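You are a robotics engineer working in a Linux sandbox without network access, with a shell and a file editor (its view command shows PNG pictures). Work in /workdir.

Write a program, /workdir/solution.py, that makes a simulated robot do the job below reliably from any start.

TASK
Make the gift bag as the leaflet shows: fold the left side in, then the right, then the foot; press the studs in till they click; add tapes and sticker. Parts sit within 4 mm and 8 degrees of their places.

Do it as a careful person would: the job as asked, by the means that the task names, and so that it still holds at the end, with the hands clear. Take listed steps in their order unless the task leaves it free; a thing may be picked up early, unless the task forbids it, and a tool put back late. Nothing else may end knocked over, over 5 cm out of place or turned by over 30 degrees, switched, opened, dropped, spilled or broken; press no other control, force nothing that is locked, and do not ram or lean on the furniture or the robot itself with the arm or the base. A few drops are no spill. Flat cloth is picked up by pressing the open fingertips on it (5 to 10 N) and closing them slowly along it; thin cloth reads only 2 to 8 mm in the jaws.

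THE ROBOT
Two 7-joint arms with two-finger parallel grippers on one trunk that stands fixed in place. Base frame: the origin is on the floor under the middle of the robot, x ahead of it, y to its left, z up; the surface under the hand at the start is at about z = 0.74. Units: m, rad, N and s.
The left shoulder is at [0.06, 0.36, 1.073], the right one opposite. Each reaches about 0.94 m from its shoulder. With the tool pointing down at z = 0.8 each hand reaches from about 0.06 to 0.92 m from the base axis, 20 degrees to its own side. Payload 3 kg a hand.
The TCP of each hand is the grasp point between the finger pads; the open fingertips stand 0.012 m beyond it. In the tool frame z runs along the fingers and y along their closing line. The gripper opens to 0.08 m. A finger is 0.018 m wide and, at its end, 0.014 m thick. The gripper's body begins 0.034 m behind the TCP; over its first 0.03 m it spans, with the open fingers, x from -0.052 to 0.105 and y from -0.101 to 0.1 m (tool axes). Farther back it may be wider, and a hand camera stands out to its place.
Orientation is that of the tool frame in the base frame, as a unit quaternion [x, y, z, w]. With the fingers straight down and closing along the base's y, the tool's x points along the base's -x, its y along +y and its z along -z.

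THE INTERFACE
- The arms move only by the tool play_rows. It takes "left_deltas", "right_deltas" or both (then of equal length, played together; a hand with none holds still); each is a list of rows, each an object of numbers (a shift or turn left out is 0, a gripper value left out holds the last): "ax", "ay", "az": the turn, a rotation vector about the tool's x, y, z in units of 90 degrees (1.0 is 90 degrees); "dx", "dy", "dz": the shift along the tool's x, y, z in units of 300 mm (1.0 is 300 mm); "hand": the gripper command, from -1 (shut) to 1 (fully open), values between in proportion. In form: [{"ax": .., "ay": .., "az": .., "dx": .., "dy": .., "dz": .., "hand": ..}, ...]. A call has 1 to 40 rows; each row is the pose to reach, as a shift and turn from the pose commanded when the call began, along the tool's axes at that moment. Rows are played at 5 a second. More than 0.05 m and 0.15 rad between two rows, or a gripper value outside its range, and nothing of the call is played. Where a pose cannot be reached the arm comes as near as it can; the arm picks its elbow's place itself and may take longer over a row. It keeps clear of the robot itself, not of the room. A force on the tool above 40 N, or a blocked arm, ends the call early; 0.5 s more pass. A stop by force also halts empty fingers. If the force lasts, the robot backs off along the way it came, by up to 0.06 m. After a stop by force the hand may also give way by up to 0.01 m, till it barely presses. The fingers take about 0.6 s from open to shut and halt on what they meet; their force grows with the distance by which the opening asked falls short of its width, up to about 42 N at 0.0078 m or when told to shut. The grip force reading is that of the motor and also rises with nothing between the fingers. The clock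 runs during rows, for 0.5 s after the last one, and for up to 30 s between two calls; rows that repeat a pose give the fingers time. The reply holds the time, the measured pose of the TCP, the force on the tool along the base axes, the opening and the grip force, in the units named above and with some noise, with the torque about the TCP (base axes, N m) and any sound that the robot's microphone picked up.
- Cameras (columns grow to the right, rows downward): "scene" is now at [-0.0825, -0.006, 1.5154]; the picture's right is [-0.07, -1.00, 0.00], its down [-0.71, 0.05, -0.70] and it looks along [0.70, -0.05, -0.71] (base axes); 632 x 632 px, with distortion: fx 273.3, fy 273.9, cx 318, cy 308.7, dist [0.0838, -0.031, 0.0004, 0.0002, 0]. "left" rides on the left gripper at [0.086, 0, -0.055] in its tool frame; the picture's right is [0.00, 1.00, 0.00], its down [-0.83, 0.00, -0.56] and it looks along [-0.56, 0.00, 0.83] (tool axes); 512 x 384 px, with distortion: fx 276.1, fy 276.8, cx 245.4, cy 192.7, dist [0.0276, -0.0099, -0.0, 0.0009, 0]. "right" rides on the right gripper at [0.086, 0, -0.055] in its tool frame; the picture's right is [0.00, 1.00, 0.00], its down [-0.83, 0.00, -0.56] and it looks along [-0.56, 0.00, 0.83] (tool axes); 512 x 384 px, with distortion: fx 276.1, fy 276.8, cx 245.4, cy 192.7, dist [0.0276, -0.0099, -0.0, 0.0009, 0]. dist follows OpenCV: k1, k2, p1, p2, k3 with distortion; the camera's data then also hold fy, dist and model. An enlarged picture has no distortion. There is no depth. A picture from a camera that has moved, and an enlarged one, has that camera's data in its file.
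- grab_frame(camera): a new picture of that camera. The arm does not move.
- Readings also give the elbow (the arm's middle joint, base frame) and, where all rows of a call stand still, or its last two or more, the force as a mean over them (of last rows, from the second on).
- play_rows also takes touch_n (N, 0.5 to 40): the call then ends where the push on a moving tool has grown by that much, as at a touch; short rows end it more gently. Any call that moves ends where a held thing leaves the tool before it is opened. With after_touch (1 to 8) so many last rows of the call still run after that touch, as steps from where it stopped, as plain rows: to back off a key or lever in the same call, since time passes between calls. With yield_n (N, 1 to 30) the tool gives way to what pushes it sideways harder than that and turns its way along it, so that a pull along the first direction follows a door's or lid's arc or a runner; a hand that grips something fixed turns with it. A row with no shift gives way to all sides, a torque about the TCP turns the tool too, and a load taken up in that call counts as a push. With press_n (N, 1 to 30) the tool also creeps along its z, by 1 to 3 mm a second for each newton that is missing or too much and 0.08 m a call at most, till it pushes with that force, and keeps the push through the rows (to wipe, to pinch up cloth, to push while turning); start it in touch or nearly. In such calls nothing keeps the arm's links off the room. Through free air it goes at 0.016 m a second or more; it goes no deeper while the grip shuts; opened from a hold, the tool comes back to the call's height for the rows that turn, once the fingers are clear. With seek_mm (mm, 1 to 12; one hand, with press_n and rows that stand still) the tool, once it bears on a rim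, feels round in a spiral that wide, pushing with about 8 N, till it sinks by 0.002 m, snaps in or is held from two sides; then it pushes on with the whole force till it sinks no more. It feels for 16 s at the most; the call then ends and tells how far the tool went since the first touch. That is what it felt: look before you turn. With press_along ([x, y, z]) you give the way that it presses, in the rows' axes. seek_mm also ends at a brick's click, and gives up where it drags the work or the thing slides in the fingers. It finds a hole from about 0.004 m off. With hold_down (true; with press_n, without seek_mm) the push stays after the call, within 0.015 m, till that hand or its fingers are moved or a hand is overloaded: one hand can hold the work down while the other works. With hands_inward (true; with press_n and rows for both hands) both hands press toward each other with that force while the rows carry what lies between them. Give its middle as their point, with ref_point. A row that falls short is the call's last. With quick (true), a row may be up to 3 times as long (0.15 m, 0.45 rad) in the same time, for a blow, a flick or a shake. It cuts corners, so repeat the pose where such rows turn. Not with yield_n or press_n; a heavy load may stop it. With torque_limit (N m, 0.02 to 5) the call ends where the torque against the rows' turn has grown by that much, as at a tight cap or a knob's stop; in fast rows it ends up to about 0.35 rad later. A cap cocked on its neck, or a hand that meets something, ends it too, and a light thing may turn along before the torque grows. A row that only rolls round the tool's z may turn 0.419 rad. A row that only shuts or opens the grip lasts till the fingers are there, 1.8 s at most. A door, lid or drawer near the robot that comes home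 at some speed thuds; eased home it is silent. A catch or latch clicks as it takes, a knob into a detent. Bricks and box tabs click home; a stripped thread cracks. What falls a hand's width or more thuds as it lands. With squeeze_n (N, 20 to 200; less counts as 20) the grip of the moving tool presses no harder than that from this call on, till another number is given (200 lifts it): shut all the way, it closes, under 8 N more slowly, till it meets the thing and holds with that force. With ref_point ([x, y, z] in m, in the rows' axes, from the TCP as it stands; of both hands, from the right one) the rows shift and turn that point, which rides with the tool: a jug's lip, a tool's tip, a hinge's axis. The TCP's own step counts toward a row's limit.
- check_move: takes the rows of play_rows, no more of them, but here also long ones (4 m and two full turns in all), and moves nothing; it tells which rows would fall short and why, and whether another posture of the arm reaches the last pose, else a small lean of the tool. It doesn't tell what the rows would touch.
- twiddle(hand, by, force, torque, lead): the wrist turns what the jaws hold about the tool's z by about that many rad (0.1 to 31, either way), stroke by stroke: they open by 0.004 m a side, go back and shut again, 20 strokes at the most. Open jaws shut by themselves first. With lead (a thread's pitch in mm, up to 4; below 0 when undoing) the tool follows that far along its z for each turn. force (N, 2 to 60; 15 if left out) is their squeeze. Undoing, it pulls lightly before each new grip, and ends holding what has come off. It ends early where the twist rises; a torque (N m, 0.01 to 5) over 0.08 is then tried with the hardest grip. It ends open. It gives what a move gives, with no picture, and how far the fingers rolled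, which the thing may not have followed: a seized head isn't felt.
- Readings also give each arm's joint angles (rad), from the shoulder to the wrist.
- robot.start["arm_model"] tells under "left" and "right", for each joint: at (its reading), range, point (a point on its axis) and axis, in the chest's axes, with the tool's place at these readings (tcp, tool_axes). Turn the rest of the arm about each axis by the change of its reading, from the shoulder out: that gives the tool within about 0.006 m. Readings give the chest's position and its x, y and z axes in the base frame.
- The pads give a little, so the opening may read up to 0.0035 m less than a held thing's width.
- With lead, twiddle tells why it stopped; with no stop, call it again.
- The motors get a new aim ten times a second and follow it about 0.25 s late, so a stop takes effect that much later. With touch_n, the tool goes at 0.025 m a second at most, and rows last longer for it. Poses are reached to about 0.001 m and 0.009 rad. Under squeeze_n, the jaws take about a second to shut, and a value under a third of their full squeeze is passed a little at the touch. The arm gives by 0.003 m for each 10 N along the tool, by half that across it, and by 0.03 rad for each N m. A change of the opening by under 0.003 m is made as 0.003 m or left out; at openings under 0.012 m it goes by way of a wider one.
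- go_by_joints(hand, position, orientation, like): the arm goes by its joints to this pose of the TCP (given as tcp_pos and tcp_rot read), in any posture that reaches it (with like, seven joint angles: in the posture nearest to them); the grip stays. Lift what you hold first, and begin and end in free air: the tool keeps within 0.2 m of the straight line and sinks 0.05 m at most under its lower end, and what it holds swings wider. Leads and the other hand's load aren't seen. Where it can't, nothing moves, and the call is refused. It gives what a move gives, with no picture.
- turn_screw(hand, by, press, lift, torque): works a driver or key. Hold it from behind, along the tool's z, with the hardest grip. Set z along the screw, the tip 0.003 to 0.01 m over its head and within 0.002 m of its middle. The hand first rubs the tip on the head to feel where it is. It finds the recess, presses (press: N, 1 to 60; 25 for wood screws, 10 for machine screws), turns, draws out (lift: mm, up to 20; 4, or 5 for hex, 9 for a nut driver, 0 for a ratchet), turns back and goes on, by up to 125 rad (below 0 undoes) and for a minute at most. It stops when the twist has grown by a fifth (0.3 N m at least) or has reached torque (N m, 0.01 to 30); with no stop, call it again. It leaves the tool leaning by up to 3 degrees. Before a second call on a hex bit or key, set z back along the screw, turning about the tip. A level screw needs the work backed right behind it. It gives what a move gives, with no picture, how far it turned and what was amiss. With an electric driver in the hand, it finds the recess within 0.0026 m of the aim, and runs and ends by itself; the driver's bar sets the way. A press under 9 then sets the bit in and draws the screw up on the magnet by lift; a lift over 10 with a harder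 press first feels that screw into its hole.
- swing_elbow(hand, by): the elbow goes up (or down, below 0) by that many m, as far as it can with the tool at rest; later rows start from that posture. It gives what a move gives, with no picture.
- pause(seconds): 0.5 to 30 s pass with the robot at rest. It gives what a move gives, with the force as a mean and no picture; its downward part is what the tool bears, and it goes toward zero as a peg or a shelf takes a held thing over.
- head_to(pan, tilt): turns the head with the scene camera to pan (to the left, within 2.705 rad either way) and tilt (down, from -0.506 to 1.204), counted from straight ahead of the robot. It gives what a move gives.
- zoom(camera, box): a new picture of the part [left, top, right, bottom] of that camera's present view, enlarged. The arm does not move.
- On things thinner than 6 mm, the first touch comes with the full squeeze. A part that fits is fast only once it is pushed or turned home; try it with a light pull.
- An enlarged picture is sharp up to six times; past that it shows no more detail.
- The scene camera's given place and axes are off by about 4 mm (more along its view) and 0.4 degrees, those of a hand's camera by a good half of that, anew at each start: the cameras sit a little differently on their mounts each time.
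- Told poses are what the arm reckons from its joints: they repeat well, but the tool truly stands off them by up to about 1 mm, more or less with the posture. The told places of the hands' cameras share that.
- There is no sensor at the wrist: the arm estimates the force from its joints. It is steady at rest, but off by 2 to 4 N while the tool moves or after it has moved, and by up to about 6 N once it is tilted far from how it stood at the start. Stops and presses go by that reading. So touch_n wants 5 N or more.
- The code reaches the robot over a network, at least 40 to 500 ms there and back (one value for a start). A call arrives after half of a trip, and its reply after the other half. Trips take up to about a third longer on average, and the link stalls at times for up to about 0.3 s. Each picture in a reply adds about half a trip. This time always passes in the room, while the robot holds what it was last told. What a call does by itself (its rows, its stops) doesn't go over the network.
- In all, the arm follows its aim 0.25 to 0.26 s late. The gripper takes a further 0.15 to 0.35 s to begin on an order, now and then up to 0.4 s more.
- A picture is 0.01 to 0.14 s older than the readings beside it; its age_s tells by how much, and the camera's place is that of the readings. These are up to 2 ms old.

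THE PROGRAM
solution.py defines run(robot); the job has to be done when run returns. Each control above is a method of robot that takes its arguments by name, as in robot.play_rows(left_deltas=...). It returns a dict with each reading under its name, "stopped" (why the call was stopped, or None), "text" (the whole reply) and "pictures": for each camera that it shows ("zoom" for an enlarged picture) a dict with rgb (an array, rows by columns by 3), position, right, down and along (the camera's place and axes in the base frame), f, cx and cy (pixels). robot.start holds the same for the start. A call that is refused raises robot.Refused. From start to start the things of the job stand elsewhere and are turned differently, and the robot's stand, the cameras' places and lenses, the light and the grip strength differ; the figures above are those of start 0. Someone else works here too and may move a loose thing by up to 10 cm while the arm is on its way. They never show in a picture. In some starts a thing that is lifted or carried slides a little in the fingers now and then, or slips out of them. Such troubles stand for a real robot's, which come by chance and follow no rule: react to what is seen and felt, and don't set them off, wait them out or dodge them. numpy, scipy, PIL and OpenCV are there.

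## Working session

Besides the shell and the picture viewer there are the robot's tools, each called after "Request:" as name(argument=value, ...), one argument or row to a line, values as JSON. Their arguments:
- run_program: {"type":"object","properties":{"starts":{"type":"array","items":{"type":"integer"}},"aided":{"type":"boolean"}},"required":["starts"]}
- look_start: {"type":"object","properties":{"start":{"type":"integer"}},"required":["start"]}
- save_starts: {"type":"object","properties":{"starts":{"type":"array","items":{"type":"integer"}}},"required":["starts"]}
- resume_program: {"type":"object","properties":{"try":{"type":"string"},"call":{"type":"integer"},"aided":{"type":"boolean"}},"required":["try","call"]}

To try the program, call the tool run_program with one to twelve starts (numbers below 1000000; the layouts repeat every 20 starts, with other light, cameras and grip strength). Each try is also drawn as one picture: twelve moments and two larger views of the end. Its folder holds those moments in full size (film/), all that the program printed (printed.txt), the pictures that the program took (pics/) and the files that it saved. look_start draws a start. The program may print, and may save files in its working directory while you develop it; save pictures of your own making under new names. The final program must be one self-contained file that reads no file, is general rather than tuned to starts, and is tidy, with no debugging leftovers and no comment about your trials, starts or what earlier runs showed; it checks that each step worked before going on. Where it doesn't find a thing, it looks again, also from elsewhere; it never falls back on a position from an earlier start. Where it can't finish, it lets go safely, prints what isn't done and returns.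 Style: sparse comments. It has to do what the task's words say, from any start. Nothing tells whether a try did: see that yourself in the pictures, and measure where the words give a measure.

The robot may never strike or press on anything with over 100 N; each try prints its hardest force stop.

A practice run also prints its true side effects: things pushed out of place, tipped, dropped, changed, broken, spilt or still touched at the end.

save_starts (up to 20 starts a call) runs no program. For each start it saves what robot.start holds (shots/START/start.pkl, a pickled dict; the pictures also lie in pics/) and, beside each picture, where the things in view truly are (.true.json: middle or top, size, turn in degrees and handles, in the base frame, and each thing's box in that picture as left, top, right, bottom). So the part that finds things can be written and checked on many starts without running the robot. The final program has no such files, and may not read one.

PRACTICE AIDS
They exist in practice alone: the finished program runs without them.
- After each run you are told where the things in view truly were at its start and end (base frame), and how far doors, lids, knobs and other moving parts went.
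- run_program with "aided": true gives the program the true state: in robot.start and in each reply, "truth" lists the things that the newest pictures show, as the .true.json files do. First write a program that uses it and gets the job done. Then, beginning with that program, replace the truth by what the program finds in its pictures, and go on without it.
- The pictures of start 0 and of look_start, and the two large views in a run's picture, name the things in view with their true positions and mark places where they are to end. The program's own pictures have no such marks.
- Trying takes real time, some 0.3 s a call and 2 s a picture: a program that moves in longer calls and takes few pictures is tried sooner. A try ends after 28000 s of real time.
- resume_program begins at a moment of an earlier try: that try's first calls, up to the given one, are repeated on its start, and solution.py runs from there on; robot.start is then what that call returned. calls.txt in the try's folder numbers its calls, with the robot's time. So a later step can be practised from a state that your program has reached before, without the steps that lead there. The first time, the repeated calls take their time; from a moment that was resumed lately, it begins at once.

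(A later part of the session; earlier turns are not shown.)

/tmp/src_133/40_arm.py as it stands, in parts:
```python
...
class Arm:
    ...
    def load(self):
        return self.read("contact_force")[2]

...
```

```bash
cd /workdir; cat src/80_tapes.py src/35_parts.py
```

```text
# ---------------------------------------------------------------- the tapes and the sticker

PINCH = (0, 0, 0.016)
# While a strip is laid, its pinched joint goes round its far end: degrees of the strip and of the hand's roll.
LAY_SWEEP = ((64, 28), (55, 24), (46, 12), (32, 8), (21, 10), (11, 12))
BAG_TOP = 0.0033
PEEL_WIDTH, PEEL_ROLL, FIRST_GAP = 0.04, rad(40), 0.013


def pinching(label, strip, angle, width):
    """The pose in which the lower pad bears a strip's free end, bent up till it makes that angle with the fingers."""
    tab, axes = label.length / 3, pointing(azimuth(strip.axes[:, 1]), roll=PEEL_ROLL)
    shut = placing(PINCH, axes, strip.world((-tab / 2, 0, 0)))
    return shut + axes @ (0, tab * np.sin(rad(angle)) - width / 2, tab * (1 - np.cos(rad(angle))))


def beneath(label, strip):
    """The pose from which the lower pad rises under a strip's free end without shoving the strip along."""
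    rise = label.length / 3 * (np.cos(PEEL_ROLL) - np.sin(rad(20))) / np.sin(PEEL_ROLL)
    return pinching(label, strip, 20, PEEL_WIDTH) + Z * -(rise + 0.004)


class Labeller(StudSetter):
    """Peels the tapes and the sticker off their holder and lays them on the bag."""

    def __init__(self, robot):
        super().__init__(robot)
        self.laid, self.flaws = [], []

    def find_strip(self, label):
        """A strip's pose on the holder, x leading away from its free end. If the head sees none, the hand looks."""
        rack = self.fixtures["tape holder"].pose + Z * RACK_TOP
        for view in chain([self.overview], self.looks(self.right, rack.at, 0.3, (0.0, 1.2), width=WIDE)):
            score, strip = find_label(view, label, rack.at, azimuth(rack.axes[:, 0]), 0.08, 0.001)
            if score > 0.15:
                return strip if rack.local(strip.at)[0] < 0 else Pose(strip.at, strip.axes @ turn(Z * np.pi))
        raise Trouble(f"no {label.name} is on the holder")

    def lay_poses(self, label, joint, free):
        """The hand's way for a strip whose last `free` metres hang from a joint, a pose in the tool's axes."""
        far_end = self.sheet.at(label.length / 2, label.v, BAG_TOP)
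        return [placing(joint.at, pointing(self.sheet.yaw + np.pi / 2, roll=roll) @ joint.axes.T,
                        far_end + 0.99 * free * (Z * np.sin(angle) - self.sheet.u * np.cos(angle)))
                for angle, roll in rad(LAY_SWEEP)]

    def pinning(self, label, slack=0.0):
        """The pose and opening in which the outer finger bears on a strip's far end and the inner one keeps it taut."""
        width, roll = 2 * label.length / 3 - 0.0215 + 1.65 * slack, rad(-14)
        spot = self.sheet.at((width + 0.014) * np.cos(roll) - label.length / 6 - 0.0055 - slack, label.v, BAG_TOP)
        return placing((0, -width / 2 - 0.014, TIP), pointing(self.sheet.yaw + np.pi / 2, roll=roll), spot), width

    def label_needs(self, label, clutter=NO_POINTS):
        way = self.lay_poses(label, Pose(PINCH, np.eye(3)), 2 * label.length / 3)
        hands = [(self.right, pose, 0.05) for pose in (way[0], way[3], way[-1], self.pinning(label)[0])]
        supports = np.array([self.sheet.at(u, v) for u in (-0.05, 0.07) for v in (min(label.v, 0.0) - 0.035, 0.09)])
        return [self.sheet], hands, supports, clutter

    def peel(self, label):
        """Pinches the free end of a strip and peels it off the holder."""
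        self.survey()
        arm, strip = self.right, self.find_strip(label)
        hand = surface(hand_boxes(beneath(label, strip), PEEL_WIDTH), 0.02)
        self.make_room(lambda: self.label_needs(label, hand))
        yaw = azimuth(strip.axes[:, 1])
        for view in self.looks(arm, strip.at, 0.2, (yaw, yaw - 1.2), width=PEEL_WIDTH):
            score, strip = find_label(view, label, strip.at, yaw - np.pi / 2, 0.02, 0.0004)
            if score > 0.2:
                break
        else:
            raise Trouble(f"the {label.name} isn't where it was")
        under = beneath(label, strip)
        outside = under + strip.axes[:, 0] * -0.005
        above = outside + outside.axes[:, 2] * -0.035
        self.travel(arm, above, PEEL_WIDTH, 0.08)
        arm.move(outside, step=0.012)
        arm.move(under, pinching(label, strip, 20, PEEL_WIDTH), step=0.0025)
        widths = np.linspace(PEEL_WIDTH, 2 * label.length / 3 * np.sin(rad(20)), 9)
        arm.move(*[pinching(label, strip, 20, width) for width in widths], width=widths)
        self.carrying.add(arm)
        arm.move(pinching(label, strip, 0, 0.0), width=0.0, squeeze_n=20)
        arm.move(arm.aim, width=0.0, squeeze_n=200)
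        if arm.width > 0.004:
            self.carrying.clear()
            arm.grip(PEEL_WIDTH)
            arm.move(under, outside, above, step=0.005)
            raise Trouble(f"the {label.name} is wedged between the fingers")
        way = [arm.aim + strip.axes @ shift for shift in ((0, 0, 0.008), (0.005, 0, 0.02), (0.01, 0, 0.045))]
        arm.move(*way, way[-1] + (Z * 0.015 + arm.outward(arm.aim) * 0.025 * (arm.span(arm.aim) < 0.26)), step=0.005)

    def show_strip(self):
        """Holds the strip up over bare table. Gives the other hand's view of it."""
        cloud, axes = self.everything(), pointing(roll=rad(-40))

        def showing(backdrop):
            return placing(0.03 * Z, axes, backdrop + axes[:, 1] * 0.22)

        def room(backdrop):
            return min(nearest(cloud, backdrop), depth_in(self.table, backdrop),
                       clearance(hand_boxes(showing(backdrop), 0.0), cloud))

        pose = showing(max(grid(np.arange(0.34, 0.59, 0.04), np.arange(-0.36, 0.0, 0.04), [self.table_z]), key=room))
        self.travel(self.right, pose, 0.0, 0.13)
        watching = placing(CAMERA.world(0.33 * Z), pointing(-np.pi / 2, rad(-16)), pose.world(0.03 * Z))
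        self.rig.travel({self.left: watching}, cloud, self.table_z + 0.1, {self.left: WIDE})
        return self.picture("left", rings(pose.world(0.03 * Z), 0.04))

    def hanging(self, label):
        """Sees how a strip hangs from the fingers. Gives its first free joint and the length beyond that."""
        view, length, pose = self.show_strip(), label.length, self.right.pose
        # Seen from the plane between the pads, the strip lies level.
        plane = Pose(pose.at, pose.axes[:, [2, 0, 1]])
        view.eye = Pose(plane.local(view.eye.at), plane.axes.T @ view.eye.axes)
        expected = X * (PINCH[2] + length / 6)
        score, strip = view.find(view.foreign * view.strip, [label_corners(label)], expected, 0.0, 0.02, 0.6, 0.0003)
        if score < 0.15:
            self.carrying.clear()
            raise Trouble(f"the {label.name} isn't in the fingers")
        free = 2 * length / 3 if strip.world(X * -length / 6)[0] > TIP - 0.001 else length / 3
        along, across, _ = strip.world(X * (length / 2 - free))
        return Pose((across, 0, along), turn(Y * azimuth(strip.axes[:, 0]))), free

    def landing_miss(self, label):
        """How far along the bag a strip's far end rests from its place; it slides there till it lies flat."""
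        end = np.array([self.sheet.at(label.length / 2, label.v + part * label.width, BAG_TOP)
                        for part in np.linspace(-0.4, 0.35, 11)])
        view = self.picture("right", rings(end.mean(0), 0.04))
        return view.edge_miss(view.strip, end, self.sheet.u)

    def lay(self, label):
        """Takes a strip, sets its hanging end down and lays the rest after it."""
        arm = self.right
        if label in self.laid:
            return
        if arm not in self.carrying:
            self.peel(label)
        self.make_room(lambda: self.label_needs(label))
        self.refit(list(self.looks(arm, self.sheet.at(0, -0.01), 0.26, [0.0])))
        poses = self.lay_poses(label, *self.hanging(label))
        self.travel(arm, poses[0] + Z * 0.02, low=0.11)
        self.confirm_sheet(arm)
        arm.move(*poses[:4], step=0.004)
        for _ in range(3):
            miss = self.landing_miss(label)
            poses = [pose + self.sheet.u * -miss for pose in poses]
            if abs(miss) < 0.001:
                break
            arm.move(poses[3], step=0.003)
        arm.move(*poses[3:], step=0.003)
        self.carrying.clear()
        self.laid.append(label)
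        self.let_go(label)

    def let_go(self, label):
        """Opens the jaws a little. Then one finger holds the far end down while the other leaves the glue."""
        arm = self.right
        arm.grip(FIRST_GAP)
        # The glued finger either draws the strip and the bag along, or bends the strip open.
        pose, width = self.pinning(label, FIRST_GAP / 2 * ramp(self.landing_miss(label), -0.0045, 0.0))
        way = between(arm.aim, [pose], 0.004)
        widths = np.linspace(FIRST_GAP, width, len(way) + 1)[1:]
        arm.move(*way, *[pose + Z * -depth for depth in (0.002, 0.004, 0.0055)], width=widths)
        arm.move(arm.aim, arm.aim + arm.aim.axes[:, 1] * 0.02, step=0.002, width=width + 0.004 * np.arange(1, 11))
        arm.move(arm.aim + Z * 0.05, step=0.004)

    def label_error(self, label):
        """A strip's pose on the bag and how far it is from its place (m, rad)."""
        for view in self.looks(self.right, self.sheet.at(0, label.v / 2), 0.26, (0.0, 1.2), width=WIDE):
            sheet, share = find_sheet(view, [self.sheet], 0.06, 0.24)
            place = sheet.at(0, label.v, 0.003)
            score, strip = find_label(view, label, place, sheet.yaw, 0.025, 0.0005)
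            if share > 0.45 and score > 0.2:
                self.sheet = sheet
                return strip, apart(strip.at, place), abs(wrap(azimuth(strip.axes[:, 0]) - sheet.yaw))
        raise Trouble(f"the {label.name} isn't on the bag")

    def smooth(self, label):
        """Checks where a strip lies and presses it down all along."""
        strip, offset, twist = self.label_error(label)
        arm, axes = self.right, pointing(azimuth(strip.axes[:, 1]))
        spots = [placing(Z * TIP, axes, strip.world(X * part * label.length / 3)) for part in (1, 0, -1)]
        self.travel(arm, spots[0] + Z * 0.03, 0.0)
        arm.move(*[spot + Z * rise for spot in spots for rise in (0.008, -0.004, -0.004, -0.004, 0.008)], step=0.004)
        arm.move(arm.aim + Z * 0.05)
        if offset > 0.004 or twist > rad(8):
            self.flaws.append(f"the {label.name} lies {1000 * offset:.0f} mm and {deg(twist):.0f} degrees off")


# ---------------------------------------------------------------- the other things on the table

RACK_TOP = 0.045
RESTING_TILTS = rad([0, 33, -33, 92, -92, 180])
# Colour, and the box in the thing's own axes: tilt, low corner and high corner.
FIXTURES = {"leaflet": ("foreign", rad(-30), (-0.21, 0, 0), (0.21, 0, 0.305)),
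            "stud holder": ("wood", 0.0, (-0.018, -0.07, 0), (0.018, 0.07, 0.016)),
            "tape holder": ("foreign", 0.0, (-0.025, -0.095, 0), (0.025, 0.095, RACK_TOP))}


def find_fixture(view, name, table_z, last=None):
    """The thing's box, or None. It is sought near its last place if it has one."""
    colour, tilt, low, high = FIXTURES[name]
    solid = Box(Pose(np.zeros(3), turn(X * tilt)), low, high).points()
    centre, span = (WORK_AREA.mean(0), 0.6) if last is None else (last.pose.at, 0.14)
    centre, yaw, swing = np.r_[centre[:2], table_z], -np.pi / 2, np.pi / 2
    for _ in range(2):
        score, pose = view.find(getattr(view, colour), [solid], centre, yaw, span, swing, 0.002)
        centre, yaw, span, swing = pose.at, wrap(azimuth(pose.axes[:, 0]), -np.pi / 2), 0.05, 0.3
    return Box(Pose(centre, pose.axes @ turn(X * tilt)), low, high) if score > 0.08 else None


def find_table(view, table_z):
    """The outline of the table's top as far as it is in view, or None."""
    bare = ((view.foreign < 0.4) & (view.light > 0.45) & ~view.hidden).astype(np.uint8)
    patches = blobs(cv2.morphologyEx(bare, cv2.MORPH_OPEN, disc(9)), 1500)
    if not patches:
        return None
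    large = np.vstack([patch for patch in patches if len(patch) > 0.2 * len(patches[0])])
    hull = cv2.convexHull(large.astype(np.float32))
    outline = view.meet(view.rays(cv2.approxPolyDP(hull, 2.0, True)[:, 0]), table_z)
    # The near edge's face has the top's colour.
    return outline + X * 0.012 * (outline[:, :1] < outline[:, 0].min() + 0.08)


def label_corners(label):
    return grid((-0.5, 0.5), (-0.5, 0.5), [0.0]) * (label.length, label.width, 0.0)


def find_label(view, label, centre, yaw, span, cell):
    """Looks for a tape or the sticker lying level. Gives the score and its pose."""
    return view.find(getattr(view, label.colour), [label_corners(label)], centre, yaw, span, 0.25, cell)


class Stud:
    """The middle of a stud's head, and its axis from the pin to the top."""

    PROFILE = np.array([(0.9, -9.0), (1.6, -8.0), (6.8, -5.0), (7.0, -4.5), (7.0, 2.5), (6.5, 3.7), (5.2, 4.5),
                        (0, 5.0)]) / 1000

    def __init__(self, centre, axis=Z):
        self.centre, self.axis = np.array(centre, float), unit(axis)
        self.tilt = np.arccos(np.clip(self.axis[2], -1, 1))

    def extent(self, directions):
        """How far it reaches from the head's middle in each direction."""
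        along = (directions @ self.axis)[..., None]
        return (self.PROFILE[:, 0] * np.sqrt(np.maximum(1 - along ** 2, 0)) + self.PROFILE[:, 1] * along).max(-1)

    def points(self):
        return rings(self.centre, 0.007, (-0.0049, 0.0049), 8)


def stud_share(view, place, patch):
    return len(patch) / (np.pi * (0.007 * view.scale(place)) ** 2)


def gold_patches(view, level, least):
    """Patches of gold that cover at least that share of a stud, each with its place on a level."""
    found, gold = [], (view.gold > 0.5) & ~view.hidden
    for patch in blobs(cv2.morphologyEx(gold.astype(np.uint8), cv2.MORPH_CLOSE, disc(3)), 6):
        place = view.meet(view.rays(patch.mean(0)), level)[0]
        if least < stud_share(view, place, patch) < 4:
            found.append((place, patch))
    return found


def stud_outline(view, near, screens):
    """The normals of planes through the camera that graze a stud, save where one of the boxes screens it."""
    patches = [item for item in gold_patches(view, near[2], 0.3) if apart(item[0], near) < 0.02]
    if not patches:
        return NO_POINTS
    place, patch = min(patches, key=lambda item: apart(item[0], near))
    ways = np.array([heading(a)[:2] for a in np.arange(48) * np.pi / 24])
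    steps = np.linspace(-0.001, 0.003, 41) * view.scale(place)
    lines = patch[np.argmax(patch @ ways.T, axis=0)][:, None] + ways[:, None] * steps[:, None]
    # Its wall mirrors the table, so the edge lies where the last of the yellow fades.
    yellow = view.sample(view.warm + 0.6 * view.green, lines)
    yellow = yellow - yellow[:, -6:].mean(1, keepdims=True) > 0.17
    rim = lines[np.arange(len(ways)), len(steps) - 1 - np.argmax(yellow[:, ::-1], axis=1)]
    rays = view.rays(rim)
    good = yellow.any(1) & view.shows(lines[:, -1])
    for box in screens:
        good &= ~box.blocks(view.eye.at, view.eye.at + rays * (view.eye.local(place)[2] - 0.006), 0.0015)
    planes = np.cross(view.rays(rim + ways[:, ::-1] * (-1, 1)), rays)[good]
    return planes / np.linalg.norm(planes, axis=1, keepdims=True)


def streak(view, point):
    """The depth of the darkest thin upright line near a point."""
    scale = view.scale(point)
    grey = cv2.GaussianBlur(np.log(view.rgb[..., 0] + view.rgb[..., 1] + 30), (0, 0), 0.0003 * scale)
    spots = np.array([spot for spot in product(np.linspace(-0.003, 0.003, 31), repeat=2) if np.hypot(*spot) < 0.003])
    pixels = view.project(point) + spots * scale
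    left, middle, right = (view.sample(grey, pixels + (side * scale, 0)) for side in (-0.0008, 0, 0.0008))
    return np.max(left + right - 2 * middle)


def fit_stud(views, near, screens):
    """Fits a stud to its silhouettes in close views from different sides. Gives it, or None."""
    outlines = [stud_outline(view, near, screens) for view in views]
    counts = [len(outline) for outline in outlines]
    if sorted(counts)[-2] < 24:
        return None
    normals = np.vstack(outlines)
    eyes = np.repeat([view.eye.at for view in views], counts, axis=0)
    sights = np.repeat([view.eye.axes[:, :2] for view in views], counts, axis=0)

    def stud(x, axes):
        return Stud(near + 0.02 * x[:3], axes @ (x[3], x[4], 0.5))

    def misses(x, axes):
        # The last numbers let each silhouette slide a little in its picture.
        trial, slides = stud(x, axes), 0.0005 * np.repeat(x[5:].reshape(-1, 2), counts, axis=0)
        centres = trial.centre + np.einsum("nij,nj->ni", sights, slides)
        overlap = np.sum(normals * (centres - eyes), axis=1) + trial.extent(normals)
        return overlap / np.where(overlap > 0, 0.0005, 0.00025)

    fits = []
    for tilt, way in [(0, 0), (np.pi, 0)] + list(product(rad([35, 90, 135]), np.arange(6) * np.pi / 3)):
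        axes, x = turn(heading(way) * tilt), np.zeros(5 + 2 * len(views))
        for width in (100.0, 1.5):
            x = solve(lambda x: misses(x, axes), x, width, 4)
        unlikely = 0.15 * ramp(np.abs(RESTING_TILTS - stud(x, axes).tilt).min(), rad(10), rad(20))
        misfit = (np.sum(np.minimum(misses(x, axes) ** 2, 4)) + x[5:] @ x[5:]) / len(normals)
        fits.append((misfit + unlikely, stud(x, axes)))
    misfit, best = min(fits, key=lambda fit: fit[0])
    if abs(best.axis[2]) > 0.7:
        # On end, the outline is nearly the same both ways up; only a pin shows dark edges on the top.
        top = best.centre + 0.005 * np.sign(best.axis[2]) * best.axis
        inverted = np.mean([streak(view, top) for view, count in zip(views, counts) if count >= 24]) > 0.35
        fits = [fit for fit in fits if fit[1].axis[2] * (-1 if inverted else 1) > 0.7]
        misfit, best = min(fits, key=lambda fit: fit[0], default=(9.0, None))
    return best if misfit < 1.2 else None
```

```bash
cd /workdir; ls runs/133_start177; cat dev/elbow.py; cat elb.py; sed -n '1,400p' runs/133_start177/elbow.txt | awk '$1>=276 && $1<=303' | cut -c1-200; echo; sed -n '1,500p' runs/133_start175/elbow.txt | awk '$1>=370 && $1<=392' | cut -c1-200
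```

```text
calls.txt
elbow.txt
film
film.png
log.txt
pics
printed.txt
solution.py
states.txt
import sys as _sys
ELB=open('elbow.txt','w')
_call2=Rig.call
def call2(self,name,**k):
    r=_call2(self,name,**k)
    if 'right_elbow' in r:
        f=_sys._getframe(1); names=[]
        while f:
            if f.f_code.co_name not in('call2','play','move','g','<module>','run','make','attempt','<genexpr>','mv','safe_rows','raise_elbow','lg','ss','rs'): names.append(f.f_code.co_name)
            f=f.f_back
        print(repr((self.n,name,names[:6],r['right_elbow'],r['right_joint angles'],r['right_tcp_pos'],r['left_elbow'],r['left_joint angles'],r['left_tcp_pos'])),file=ELB,flush=True)
    return r
Rig.call=call2
import sys,glob,collections
for d in sorted(glob.glob('runs/%s*'%sys.argv[1])):
    R=[eval(l) for l in open(d+'/elbow.txt')]
    w=collections.defaultdict(lambda:(0,))
    for n,name,fs,e,j,t,le,lj,lt in R:
        k='/'.join([f for f in fs if f not in('travel','viewpoints','call')][:2])
        if -e[1]>w[k][0]: w[k]=(round(-e[1],3),round(e[0],2),round(e[2],2),n)
    print(d[5:],[(k,v) for k,v in sorted(w.items(),key=lambda kv:-kv[1][0]) if v[0]>0.47][:9],'left max',max(r[6][1] for r in R))
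```

```bash
cd /workdir; cat dev/hooks.py | head -150; cat sm.sh lg.sh build.sh; sed -n '280,300p' runs/133_start177/calls.txt | cut -c1-250
```

```text
# ---- dev hooks
np.set_printoptions(precision=1,suppress=True,linewidth=200)
import time as _time
LOG=open('log.txt','w')
def log(*a): print(*a,file=LOG,flush=True)
_call=Rig.call
def call(self,name,**k):
    r=_call(self,name,**k); self.n=getattr(self,'n',0)+1
    if name in('grab_frame','zoom') and 'truth' in r:
        self.truth=r['truth']
    if 'clock' in r: self.clock=r['clock']
    odd=[l for l in r['text'].splitlines() if l.startswith('heard') or 'short' in l or 'someone' in l.lower()]
    if odd or r.get('stopped'): log('   !',self.n,odd,r.get('stopped'))
    return r
Rig.call=call
def T(job,name): return [t for t in getattr(job.rig,'truth',[]) if t['name']==name]
def sheet_err(job):
    t=T(job,'printed sheet'); s=job.sheet
    if not t or s is None: return ''
    an=[(T(job,'printed sheet %s flap'%n) or [{}])[0].get('now') for n in('left','right','foot')]
    return 'S(%.3f %.3f %.0f) err %s %.1f ang %s true %s'%(*s.centre[:2],deg(s.yaw),(s.centre-t[0]['centre']-Z*0.001)*1e3,deg(wrap(s.yaw-rad(t[0]['yaw']))),deg(s.angles).round(),[re.sub(r'[^0-9.]','',str(a))[:5] for a in an])
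import re
def hook(cls,name,after=None,before=None):
    f=getattr(cls,name)
    def g(self,*a,**k):
        rig=getattr(self,'rig',self)
        if before: log('%4d %5.0f >%s'%(getattr(rig,'n',0),getattr(rig,'clock',0),name),before(self,*a))
        r=f(self,*a,**k)
        if after: log('%4d %5.0f  %s'%(rig.n,getattr(rig,'clock',0),name),after(self,r,*a))
        return r
    setattr(cls,name,g)
def stud_err(job,r,*a):
    t=T(job,'gold press stud'); o='at %s tilt %.0f az %.0f'%(r.centre*1e3,deg(r.tilt),deg(azimuth(r.axis)))
    if t:
        t=min(t,key=lambda t:apart(np.array(t['centre']),r.centre)); o+=' err %s true tilt %s'%((r.centre-0.002*r.axis-t['centre'])*1e3,t['tilt'])
    return o
def lab_err(job,r,label):
    o='' if r is None else 'seen %s %.1f'%(job.sheet.local(r[0].at)[:2]*1e3,deg(r[2]))
    t=T(job,'printed sheet')
    if t:
        s=job.sheet.moved(np.array(t[0]['centre']),rad(t[0]['yaw']))
        o+=' true '+str([(s.local(np.array(q['centre']))*1e3,round(q['yaw']-t[0]['yaw'],1)) for q in T(job,'white tape strip')+T(job,'purple sticker') if apart(np.array(q['centre']),s.at(0,label[4]))<0.03])
    return o
hook(Workplace,'survey',lambda j,r:sheet_err(j)+' studs %s fix %d'%([(p[:2]*1e3).round().astype(int).tolist() for p in j.studs],len(j.fixtures)))
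hook(Workplace,'calibrate',lambda j,r:sheet_err(j)+' mounts %s'%{k:(v*1e3).round(2).tolist() for k,v in j.rig.mounts.items()})
hook(Workplace,'refit',lambda j,r,*a:sheet_err(j))
hook(Workplace,'free_shift',lambda j,r,*a:'%s cost %.3f room %.3f'%(r[0]*1e3,r[1],r[2]))
hook(Workplace,'drag',before=lambda j,s:s*1e3)
hook(Arm,'press',lambda a,r,t,f:'%s want %.0f load %.1f depth %.1f sunk %.1f'%(a.side,f,a.load,(t.at-a.aim.at)[2]*1e3,(t.at-a.pose.at)[2]*1e3))
hook(Folder,'fold',before=lambda j,f:f)
hook(Tidier,'examine',stud_err)
hook(Tidier,'grasp_plan',lambda j,r,s,*a:'yaw %.0f pitch %.0f at %s room %.4f'%(deg(j.picker.yaw(r[0])),deg(np.arcsin(r[0].axes[2,0])),r[0].local(s.centre)*1e3,r[1]))
hook(Tidier,'pick',lambda j,r,*a:'%s w %.4f'%(j.picker.side,j.picker.width))
hook(Tidier,'set_aside',lambda j,r,*a:'%s pitch %.0f'%(r*1e3,deg(np.arcsin(j.picker.aim.axes[2,0]))))
hook(StudSetter,'push_home',lambda j,r,t:True,lambda j,t:'')
hook(BagMaker,'find_strip',lambda j,r,l:'%s %.0f'%(r.at*1e3,deg(azimuth(r.axes[:,0]))))
hook(BagMaker,'peel',lambda j,r,l:'w %.4f'%j.right.width)
hook(BagMaker,'label_error',lab_err)
def dump(j,n):
    if j.sheet is not None:
        L=lambda a:np.asarray(a).tolist()
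        st=dict(step=n,call=j.rig.n,mounts={k:L(v) for k,v in j.rig.mounts.items()},tints={k:L(v) for k,v in j.rig.tints.items()},sheet=L(j.sheet.state),table=L(j.table),table_z=float(j.table_z),
            filled=j.filled,studs=[L(s) for s in j.studs],fixtures={k:(L(b.pose.at),L(b.pose.axes),L(b.low),L(b.high)) for k,b in j.fixtures.items()},carrying=[a.side for a in j.carrying],gaze=j.rig.gaze,aims=[(L(a.aim.at),L(a.aim.axes)) for a in j.rig.arms])
        print(repr(st),file=open('states.txt','a'))
    return n
hook(BagMaker,'attempt',before=lambda j,n,*a:dump(j,n))
hook(BagMaker,'recover',before=lambda j:'')
hook(BagMaker,'landing_miss',lambda j,r,l:'%.1f %s'%(r*1e3,one(j,l,'') if 'one' in globals() else ''))
hook(BagMaker,'hanging',lambda j,r,l:'x %.1f p %.1f skew %.1f free %.0f'%(r[0].at[0]*1e3,r[0].at[2]*1e3-12,deg(np.arcsin(r[0].axes[0,2])),r[1]*1e3))
def inhand(j,*a):
    j.rig.picture(j.picker.side); t=[j.picker.pose.local(np.array(t['centre'])) for t in T(j,'gold press stud')]
    return str(min(t,key=np.linalg.norm)*1e3-j.held.centre*1e3-(0,0,2)) if t and j.held else ''
hook(Tidier,'carry',lambda j,r,*a:inhand(j))
#!/bin/sh
# sm.sh TRY: short summary of each start of a try
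for d in /workdir/runs/$1*; do echo "== $(basename $d)"; cat $d/printed.txt | tail -${2:-8}; grep -E "!.*(force|short|block|left|thud)|label_err|recover" $d/log.txt | sed -E 's/array//g; s/ +/ /g' | cut -c1-150; done
#!/bin/sh
# lg.sh TRY [pattern to drop]: compact log
grep -v -E "${2:-press |refit}" /workdir/runs/$1*/log.txt | sed -E "s/ true \['', '', ''\]//; s/ +/ /g; s/ fix 3//" | cut -c1-${3:-190}
#!/bin/sh
# build.sh [extra dev files]: no argument = final program
cd /workdir; cat src/*.py "$@" > solution.py; python3 -c "import ast;ast.parse(open('solution.py').read())"; wc -l solution.py
280 418.9 s play_rows
281 422.4 s play_rows
282 422.5 s zoom
283 425.7 s play_rows
284 425.9 s zoom
285 429.3 s play_rows
286 429.5 s grab_frame
287 430.7 s play_rows
288 432.5 s play_rows
289 433.8 s play_rows
290 434.9 s play_rows
291 440.2 s play_rows
292 441.0 s play_rows
293 441.9 s play_rows
294 442.8 s play_rows
295 444.4 s play_rows
296 450.4 s play_rows
297 450.6 s grab_frame
298 453.1 s play_rows
299 454.3 s play_rows
300 456.0 s play_rows
```

```bash
cd /workdir; cat > /tmp/e2.py <<'E'
import sys,numpy as np
np.set_printoptions(precision=2,suppress=True,linewidth=200)
d,a,b,side=sys.argv[1],int(sys.argv[2]),int(sys.argv[3]),sys.argv[4]
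for l in open(d+'/elbow.txt'):
    n,name,fs,e,j,t,le,lj,lt=eval(l)
    if a<=n<=b:
        if side=='l': e,j,t=le,lj,lt
        print(n,name[:6],'/'.join(fs[:3]),np.array(e),np.array(j),np.array(t).round(3).tolist())
E
python3 /tmp/e2.py runs/133_start177 205 303 l | cut -c1-170; python3 - <<'E'
import pickle,glob
s=pickle.load(open(sorted(glob.glob('/workdir/shots/*/start.pkl'))[0],'rb'))
for side in ('left','right'):
    m=s['arm_model'][side]; print(side, m if side=='left' else [j['range'] for j in (m['joints'] if 'joints' in m else [])])
E
```

```text
205 play_r press/fold/finish_flap [0.07 0.26 1.38] [ 1.62  0.07 -0.19  2.61 -1.06  0.7  -0.77] [0.179, -0.044, 0.871]
207 play_r fold/finish_flap/_run_code [0.07 0.18 1.35] [ 1.67  0.33 -0.29  2.54 -1.24  0.55 -0.55] [0.19, -0.042, 0.791]
208 play_r fold/finish_flap/_run_code [0.1  0.15 1.32] [ 1.54  0.46 -0.36  2.44 -1.42  0.42 -0.52] [0.267, -0.041, 0.765]
209 play_r press/fold/finish_flap [0.1  0.15 1.32] [ 1.54  0.46 -0.36  2.44 -1.43  0.42 -0.52] [0.267, -0.041, 0.765]
210 play_r press/fold/finish_flap [0.09 0.15 1.32] [ 1.57  0.47 -0.38  2.44 -1.42  0.42 -0.51] [0.262, -0.041, 0.762]
211 play_r press/fold/finish_flap [0.09 0.15 1.32] [ 1.57  0.48 -0.38  2.44 -1.42  0.42 -0.5 ] [0.263, -0.041, 0.76]
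212 play_r press/fold/finish_flap [0.09 0.15 1.32] [ 1.57  0.48 -0.38  2.44 -1.42  0.42 -0.49] [0.262, -0.042, 0.76]
213 play_r press/fold/finish_flap [0.09 0.15 1.32] [ 1.57  0.48 -0.38  2.44 -1.42  0.42 -0.49] [0.262, -0.042, 0.76]
214 play_r press/fold/finish_flap [0.09 0.15 1.32] [ 1.57  0.48 -0.38  2.44 -1.42  0.42 -0.49] [0.262, -0.042, 0.76]
215 play_r press/fold/finish_flap [0.09 0.15 1.32] [ 1.57  0.48 -0.38  2.44 -1.42  0.42 -0.49] [0.262, -0.042, 0.76]
216 pause fold/finish_flap/_run_code [0.09 0.15 1.32] [ 1.57  0.48 -0.38  2.44 -1.42  0.42 -0.49] [0.262, -0.042, 0.76]
217 play_r fold/finish_flap/_run_code [0.09 0.16 1.33] [ 1.57  0.43 -0.38  2.46 -1.4   0.43 -0.53] [0.261, -0.041, 0.771]
218 play_r fold/finish_flap/_run_code [0.07 0.25 1.38] [ 1.65  0.09 -0.24  2.61 -1.09  0.67 -0.74] [0.181, -0.042, 0.861]
219 play_r fold/finish_flap/_run_code [0.07 0.25 1.38] [ 1.65  0.1  -0.24  2.61 -1.09  0.67 -0.74] [0.182, -0.043, 0.861]
220 play_r fold/finish_flap/_run_code [0.07 0.25 1.38] [ 1.65  0.1  -0.24  2.61 -1.09  0.67 -0.74] [0.182, -0.043, 0.861]
221 play_r travel/park/survey [0.09 0.35 1.4 ] [ 1.51 -0.21 -0.33  2.8  -0.85  0.68 -0.67] [0.23, 0.039, 0.901]
222 play_r travel/park/survey [0.09 0.44 1.39] [ 1.42 -0.46 -0.49  2.89 -0.73  0.77 -0.65] [0.266, 0.1, 0.931]
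223 play_r travel/park/survey [0.06 0.51 1.36] [ 1.26 -0.68 -0.61  2.92 -0.63  0.9  -0.62] [0.302, 0.163, 0.96]
224 play_r travel/park/survey [0.03 0.54 1.34] [ 1.14 -0.78 -0.68  2.9  -0.56  0.98 -0.6 ] [0.327, 0.203, 0.981]
225 play_r travel/park/survey [-0.01  0.55  1.33] [ 0.99 -0.86 -0.67  2.88 -0.56  1.07 -0.48] [0.342, 0.249, 1.0]
226 play_r travel/park/survey [-0.04  0.55  1.32] [ 0.87 -0.9  -0.66  2.84 -0.55  1.15 -0.37] [0.358, 0.295, 1.021]
227 play_r travel/park/survey [-0.06  0.54  1.32] [ 0.75 -0.9  -0.66  2.78 -0.54  1.2  -0.26] [0.373, 0.342, 1.04]
228 play_r travel/park/survey [-0.07  0.52  1.32] [ 0.66 -0.87 -0.67  2.71 -0.53  1.24 -0.14] [0.389, 0.388, 1.06]
229 play_r travel/park/survey [-0.07  0.51  1.34] [ 0.58 -0.82 -0.69  2.61 -0.5   1.26 -0.03] [0.404, 0.434, 1.08]
230 play_r travel/park/survey [-0.06  0.49  1.35] [ 0.53 -0.74 -0.72  2.5  -0.48  1.28  0.1 ] [0.42, 0.48, 1.1]
231 play_r travel/park/survey [-0.06  0.49  1.35] [ 0.53 -0.74 -0.72  2.51 -0.48  1.28  0.1 ] [0.42, 0.48, 1.1]
234 play_r travel/travel/viewpoints [0.1  0.3  1.39] [ 1.36 -0.04 -0.31  2.63 -0.02  0.55  0.17] [0.271, -0.013, 0.901]
236 play_r travel/travel/viewpoints [0.1  0.24 1.37] [ 1.4   0.14 -0.24  2.4   0.06  0.61  1.77] [0.262, -0.097, 0.901]
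238 play_r travel/travel/viewpoints [0.17 0.27 1.37] [ 0.93  0.22 -0.48  2.49  0.22  0.47  0.26] [0.49, 0.172, 0.851]
240 play_r travel/travel/viewpoints [0.19 0.29 1.36] [ 0.65  0.21 -0.27  2.48  0.13  0.46 -1.03] [0.506, 0.192, 0.851]
242 play_r travel/travel/pick [0.2  0.24 1.34] [ 0.88  0.38 -0.43  2.41  0.4   0.42  0.1 ] [0.512, 0.173, 0.812]
244 play_r pick/fetch_stud/set_stud [0.23 0.22 1.32] [ 0.83  0.49 -0.36  2.38  0.53  0.35  0.01] [0.512, 0.173, 0.772]
245 play_r pick/fetch_stud/set_stud [0.24 0.22 1.31] [ 0.8   0.53 -0.33  2.36  0.55  0.32 -0.01] [0.512, 0.173, 0.757]
246 play_r grip/pick/fetch_stud [0.24 0.22 1.31] [ 0.8   0.53 -0.33  2.36  0.55  0.32 -0.01] [0.512, 0.173, 0.757]
247 play_r lift/pick/fetch_stud [0.23 0.22 1.31] [ 0.82  0.51 -0.35  2.37  0.54  0.33  0.  ] [0.512, 0.174, 0.765]
248 play_r travel/carry/set_stud [0.1  0.16 1.33] [ 1.49  0.44 -0.33  2.44  0.47  0.32  0.78] [0.279, -0.061, 0.778]
251 play_r push_home/set_stud/_run_code [0.11 0.15 1.32] [ 1.48  0.47 -0.3   2.42  0.49  0.29  0.78] [0.279, -0.062, 0.766]
252 play_r push_home/set_stud/_run_code [0.11 0.15 1.32] [ 1.47  0.48 -0.29  2.42  0.49  0.28  0.77] [0.279, -0.062, 0.765]
253 play_r push_home/set_stud/_run_code [0.11 0.15 1.32] [ 1.47  0.48 -0.29  2.42  0.49  0.28  0.77] [0.279, -0.062, 0.765]
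254 play_r grip/release_stud/set_stud [0.11 0.15 1.32] [ 1.47  0.48 -0.29  2.42  0.49  0.28  0.77] [0.279, -0.062, 0.765]
255 play_r lift/release_stud/set_stud [0.1  0.18 1.34] [ 1.55  0.35 -0.4   2.46  0.38  0.38  0.86] [0.279, -0.061, 0.809]
256 play_r travel/travel/viewpoints [0.13 0.35 1.39] [ 1.11 -0.05 -0.79  2.83 -0.09  0.35  0.41] [0.405, 0.235, 0.851]
258 play_r travel/travel/viewpoints [0.14 0.34 1.39] [ 1.11 -0.02 -0.84  2.8  -0.04  0.36 -0.98] [0.42, 0.255, 0.851]
260 play_r travel/travel/pick [0.17 0.27 1.37] [ 1.06  0.21 -0.62  2.73  0.5   0.26 -1.22] [0.426, 0.235, 0.809]
262 play_r pick/fetch_stud/set_stud [0.2  0.24 1.34] [ 0.85  0.36 -0.36  2.67  0.77  0.18 -1.42] [0.426, 0.235, 0.769]
263 play_r pick/fetch_stud/set_stud [0.22 0.24 1.33] [ 0.78  0.41 -0.28  2.64  0.84  0.15 -1.48] [0.426, 0.235, 0.753]
264 play_r grip/pick/fetch_stud [0.22 0.24 1.33] [ 0.78  0.41 -0.28  2.64  0.84  0.15 -1.48] [0.426, 0.235, 0.753]
265 play_r lift/pick/fetch_stud [0.21 0.24 1.34] [ 0.82  0.38 -0.32  2.66  0.8   0.17 -1.45] [0.426, 0.236, 0.761]
266 play_r travel/carry/set_stud [0.06 0.16 1.33] [ 1.77  0.45 -0.57  2.55  0.85  0.31  0.46] [0.276, -0.006, 0.774]
269 play_r stand_in_socket/set_stud/_run_code [0.07 0.14 1.32] [ 1.74  0.5  -0.52  2.51  0.93  0.3   0.39] [0.276, -0.008, 0.757]
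271 play_r grip/release_stud/stand_in_socket [0.07 0.14 1.32] [ 1.74  0.5  -0.52  2.52  0.93  0.3   0.39] [0.277, -0.008, 0.758]
272 play_r lift/release_stud/stand_in_socket [0.06 0.17 1.34] [ 1.83  0.41 -0.64  2.56  0.8   0.34  0.49] [0.276, -0.008, 0.786]
275 play_r grip/stand_in_socket/set_stud [0.06 0.17 1.34] [ 1.83  0.41 -0.64  2.56  0.8   0.34  0.49] [0.276, -0.008, 0.786]
276 play_r push_home/set_stud/_run_code [0.06 0.15 1.33] [ 1.77  0.45 -0.56  2.55  0.87  0.31  0.43] [0.275, -0.005, 0.772]
277 play_r push_home/set_stud/_run_code [0.07 0.15 1.33] [ 1.75  0.46 -0.55  2.54  0.88  0.3   0.41] [0.276, -0.006, 0.769]
278 play_r push_home/set_stud/_run_code [0.07 0.15 1.33] [ 1.75  0.46 -0.54  2.54  0.89  0.3   0.41] [0.275, -0.006, 0.768]
279 play_r push_home/set_stud/_run_code [0.07 0.15 1.32] [ 1.75  0.46 -0.55  2.54  0.88  0.3   0.41] [0.276, -0.005, 0.768]
280 play_r lift/set_stud/_run_code [0.06 0.2  1.36] [ 1.96  0.31 -0.81  2.61  0.64  0.38  0.6 ] [0.275, -0.005, 0.818]
281 play_r travel/travel/viewpoints [0.1  0.47 1.38] [ 1.24 -0.39 -1.2   2.98 -0.91  0.47  0.92] [0.342, 0.268, 0.851]
283 play_r travel/travel/viewpoints [0.1  0.49 1.37] [ 1.28 -0.44 -1.32  2.94 -0.96  0.52 -0.42] [0.358, 0.288, 0.851]
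285 play_r travel/travel/pick [0.16 0.37 1.38] [ 2.33 -0.09 -2.18  2.94 -0.5   0.17  0.64] [0.363, 0.269, 0.809]
287 play_r pick/fetch_stud/set_stud [0.23 0.4  1.35] [ 2.67 -0.31 -2.67  2.81 -1.21  0.15  1.19] [0.363, 0.269, 0.768]
288 play_r pick/fetch_stud/set_stud [0.24 0.44 1.33] [ 2.52 -0.43 -2.56  2.75 -1.43  0.24  1.35] [0.363, 0.269, 0.754]
289 play_r grip/pick/fetch_stud [0.24 0.44 1.33] [ 2.52 -0.43 -2.56  2.75 -1.43  0.23  1.35] [0.363, 0.269, 0.754]
290 play_r lift/pick/fetch_stud [0.23 0.44 1.34] [ 2.44 -0.41 -2.47  2.77 -1.4   0.26  1.32] [0.363, 0.269, 0.761]
291 play_r travel/carry/set_stud [0.38 0.37 1.01] [ 2.86 -1.72 -1.7   2.23 -1.77  1.56  1.97] [0.28, -0.1, 0.788]
292 play_r travel/carry/set_stud [0.38 0.37 1.01] [ 2.86 -1.72 -1.7   2.23 -1.77  1.56  1.97] [0.28, -0.1, 0.788]
293 play_r travel/carry/set_stud [0.38 0.37 1.01] [ 2.86 -1.72 -1.7   2.23 -1.77  1.56  1.97] [0.28, -0.1, 0.788]
294 play_r travel/carry/set_stud [0.38 0.37 1.01] [ 2.86 -1.72 -1.7   2.23 -1.77  1.56  1.97] [0.28, -0.1, 0.788]
295 play_r lift/recover/_run_code [0.38 0.37 1.03] [ 2.86 -1.7  -1.59  2.25 -1.69  1.63  1.97] [0.28, -0.1, 0.837]
296 play_r travel/carry/set_aside [0.18 0.66 1.14] [ 1.72 -1.27 -1.92  2.73 -1.77  1.16  1.3 ] [0.378, 0.261, 0.763]
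298 play_r set_aside/recover/_run_code [0.19 0.65 1.14] [ 1.74 -1.28 -1.95  2.71 -1.8   1.16  1.31] [0.379, 0.26, 0.754]
299 play_r grip/release_stud/set_aside [0.19 0.66 1.13] [ 1.74 -1.28 -1.95  2.72 -1.8   1.15  1.3 ] [0.379, 0.26, 0.754]
300 play_r lift/release_stud/set_aside [0.17 0.66 1.16] [ 1.65 -1.24 -1.78  2.77 -1.64  1.19  1.26] [0.378, 0.261, 0.804]
301 play_r travel/park/recover [-0.01  0.66  1.19] [ 1.13 -1.35 -0.98  2.43 -0.97  1.76  0.55] [0.42, 0.481, 1.098]
302 go_by_ settle/park/recover [-0.05  0.4   1.38] [ 0.11 -0.59 -0.38  2.52 -0.23  1.18 -0.12] [0.42, 0.48, 1.1]
left {'at': [0.05341, -0.3173, 0.06999, 2.48151, 0.0267, 0.97756, 0.10542], 'range': [[-2.86234, 2.86234], [-1.72788, 1.72788], [-2.86234, 2.86234], [0.10472, 3.03687], [-2.86234, 2.86234], [-0.57596, 3.12414], [-3.64774, 2.07694]], 'point': [[0.06, 0.36, 0.0], [0.06, 0.36, 0.0], [-0.0385, 0.3653, 0.3002], [0.0393, 0.3553, 0.3259], [0.4015, 0.3149, 0.1793], [0.4015, 0.3149, 0.1793], [0.4889, 0.3057, 0.0723]], 'axis': [[0.0, 0.0, -1.0], [0.0533, 0.9986, 0.0], [0.3116, -0.0166, -0.9501], [0.1196, 0.9926, 0.0218], [-0.8242, 0.087, 0.5597], [0.1047, 0.9945, -0.0003], [0.0007, 0.0002, 1.0]], 'slides': [False, False, False, False, False, False, False], 'tcp': [0.4888, 0.3057, -0.0277], 'tool_axes': [[-1.0, -0.0006, 0.0007], [-0.0006, 1.0, -0.0002], [-0.0007, -0.0002, -1.0]]}
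right []
```

```bash
cd /workdir; python3 /tmp/e2.py runs/133_start175 368 400 r | cut -c1-170
```

```text
368 play_r smooth/_run_code/_run_module_as_main [ 0.23 -0.25  1.33] [ 0.39  0.42  0.47  2.34 -0.43  0.46  1.29] [0.373, 0.043, 0.815]
369 play_r travel/park/survey [ 0.02 -0.33  1.4 ] [ 0.09 -0.35  0.43  2.75  0.23  0.72  0.36] [0.394, -0.182, 0.952]
370 play_r travel/park/survey [-0.04 -0.34  1.38] [-0.09 -0.58  0.16  2.75  0.12  0.97  0.01] [0.407, -0.331, 1.026]
371 play_r travel/park/survey [-0.03 -0.34  1.39] [-0.24 -0.54 -0.07  2.52 -0.04  1.16 -0.28] [0.421, -0.48, 1.099]
372 play_r travel/park/survey [-0.03 -0.34  1.39] [-0.24 -0.54 -0.07  2.53 -0.04  1.16 -0.29] [0.42, -0.481, 1.099]
374 play_r travel/travel/viewpoints [-0.05 -0.34  1.38] [-0.14 -0.61 -0.01  2.76 -0.05  1.05 -0.34] [0.383, -0.414, 1.024]
375 play_r travel/travel/viewpoints [-0.02 -0.35  1.39] [ 0.05 -0.51  0.13  2.97 -0.01  0.84 -0.36] [0.334, -0.325, 0.924]
376 play_r travel/travel/viewpoints [-0.   -0.35  1.39] [ 0.11 -0.44  0.17  3.    0.01  0.77 -0.35] [0.322, -0.303, 0.899]
378 play_r travel/travel/peel [ 0.04 -0.31  1.4 ] [-0.14 -0.28  0.61  3.01 -0.46  0.47  0.28] [0.338, -0.27, 0.86]
379 play_r travel/travel/peel [ 0.12 -0.31  1.39] [ 0.06 -0.01  0.57  2.97 -1.31  0.72  1.29] [0.304, -0.269, 0.814]
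380 play_r peel/lay/_run_code [ 0.18 -0.32  1.37] [ 0.01  0.14  0.5   2.92 -1.54  0.77  1.42] [0.316, -0.288, 0.788]
381 play_r peel/lay/_run_code [ 0.15 -0.32  1.39] [ 0.01  0.04  0.5   2.95 -1.47  0.72  1.34] [0.319, -0.292, 0.805]
382 play_r peel/lay/_run_code [ 0.16 -0.32  1.38] [ 0.03  0.09  0.51  2.93 -1.47  0.75  1.38] [0.314, -0.283, 0.797]
383 play_r peel/lay/_run_code [ 0.16 -0.32  1.38] [ 0.03  0.09  0.51  2.94 -1.46  0.75  1.38] [0.313, -0.283, 0.798]
384 play_r peel/lay/_run_code [ 0.16 -0.32  1.38] [ 0.03  0.09  0.51  2.94 -1.46  0.75  1.38] [0.313, -0.283, 0.797]
385 play_r peel/lay/_run_code [ 0.1  -0.32  1.39] [ 0.03 -0.09  0.51  2.99 -1.32  0.68  1.21] [0.317, -0.288, 0.827]
386 play_r travel/park/recover [ 0.01 -0.43  1.39] [ 0.5  -0.47 -0.43  2.89 -0.92  0.76  0.48] [0.406, -0.359, 0.945]
387 play_r travel/park/recover [-0.02 -0.46  1.37] [ 0.51 -0.6  -0.56  2.77 -0.72  0.92  0.26] [0.426, -0.402, 1.003]
388 swing_ travel/park/recover [-0.02 -0.43  1.38] [ 0.41 -0.56 -0.45  2.78 -0.65  0.88  0.21] [0.426, -0.402, 1.002]
389 play_r travel/park/recover [-0.05 -0.45  1.36] [ 0.38 -0.67 -0.55  2.62 -0.46  1.11  0.05] [0.421, -0.454, 1.068]
390 swing_ travel/park/recover [-0.05 -0.39  1.38] [ 0.06 -0.58 -0.26  2.64 -0.26  1.04 -0.11] [0.422, -0.454, 1.068]
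391 play_r travel/park/recover [-0.04 -0.39  1.38] [ 0.05 -0.57 -0.33  2.52 -0.18  1.18 -0.16] [0.42, -0.481, 1.1]
393 play_r travel/travel/viewpoints [-0.06 -0.39  1.38] [ 0.09 -0.63 -0.21  2.65 -0.14  1.11 -0.02] [0.408, -0.409, 1.072]
394 play_r travel/travel/viewpoints [-0.06 -0.39  1.38] [ 0.21 -0.63 -0.03  2.77 -0.03  1.    0.2 ] [0.391, -0.301, 1.03]
395 play_r travel/travel/viewpoints [-0.01 -0.37  1.39] [ 0.35 -0.48  0.15  2.78  0.09  0.84  0.42] [0.373, -0.193, 0.987]
396 play_r travel/travel/viewpoints [ 0.05 -0.33  1.4 ] [ 0.43 -0.23  0.34  2.68  0.12  0.69  0.66] [0.355, -0.086, 0.944]
397 play_r travel/travel/viewpoints [ 0.13 -0.28  1.38] [ 0.48  0.07  0.46  2.48 -0.05  0.59  0.98] [0.338, 0.022, 0.902]
399 play_r travel/travel/show_strip [ 0.14 -0.32  1.39] [ 0.21  0.03  0.28  2.56  0.88  0.49 -0.28] [0.465, -0.124, 0.904]
400 play_r travel/travel/show_strip [ 0.19 -0.35  1.37] [ 0.02  0.16  0.13  2.38  1.04  0.8  -0.7 ] [0.54, -0.211, 0.905]
```

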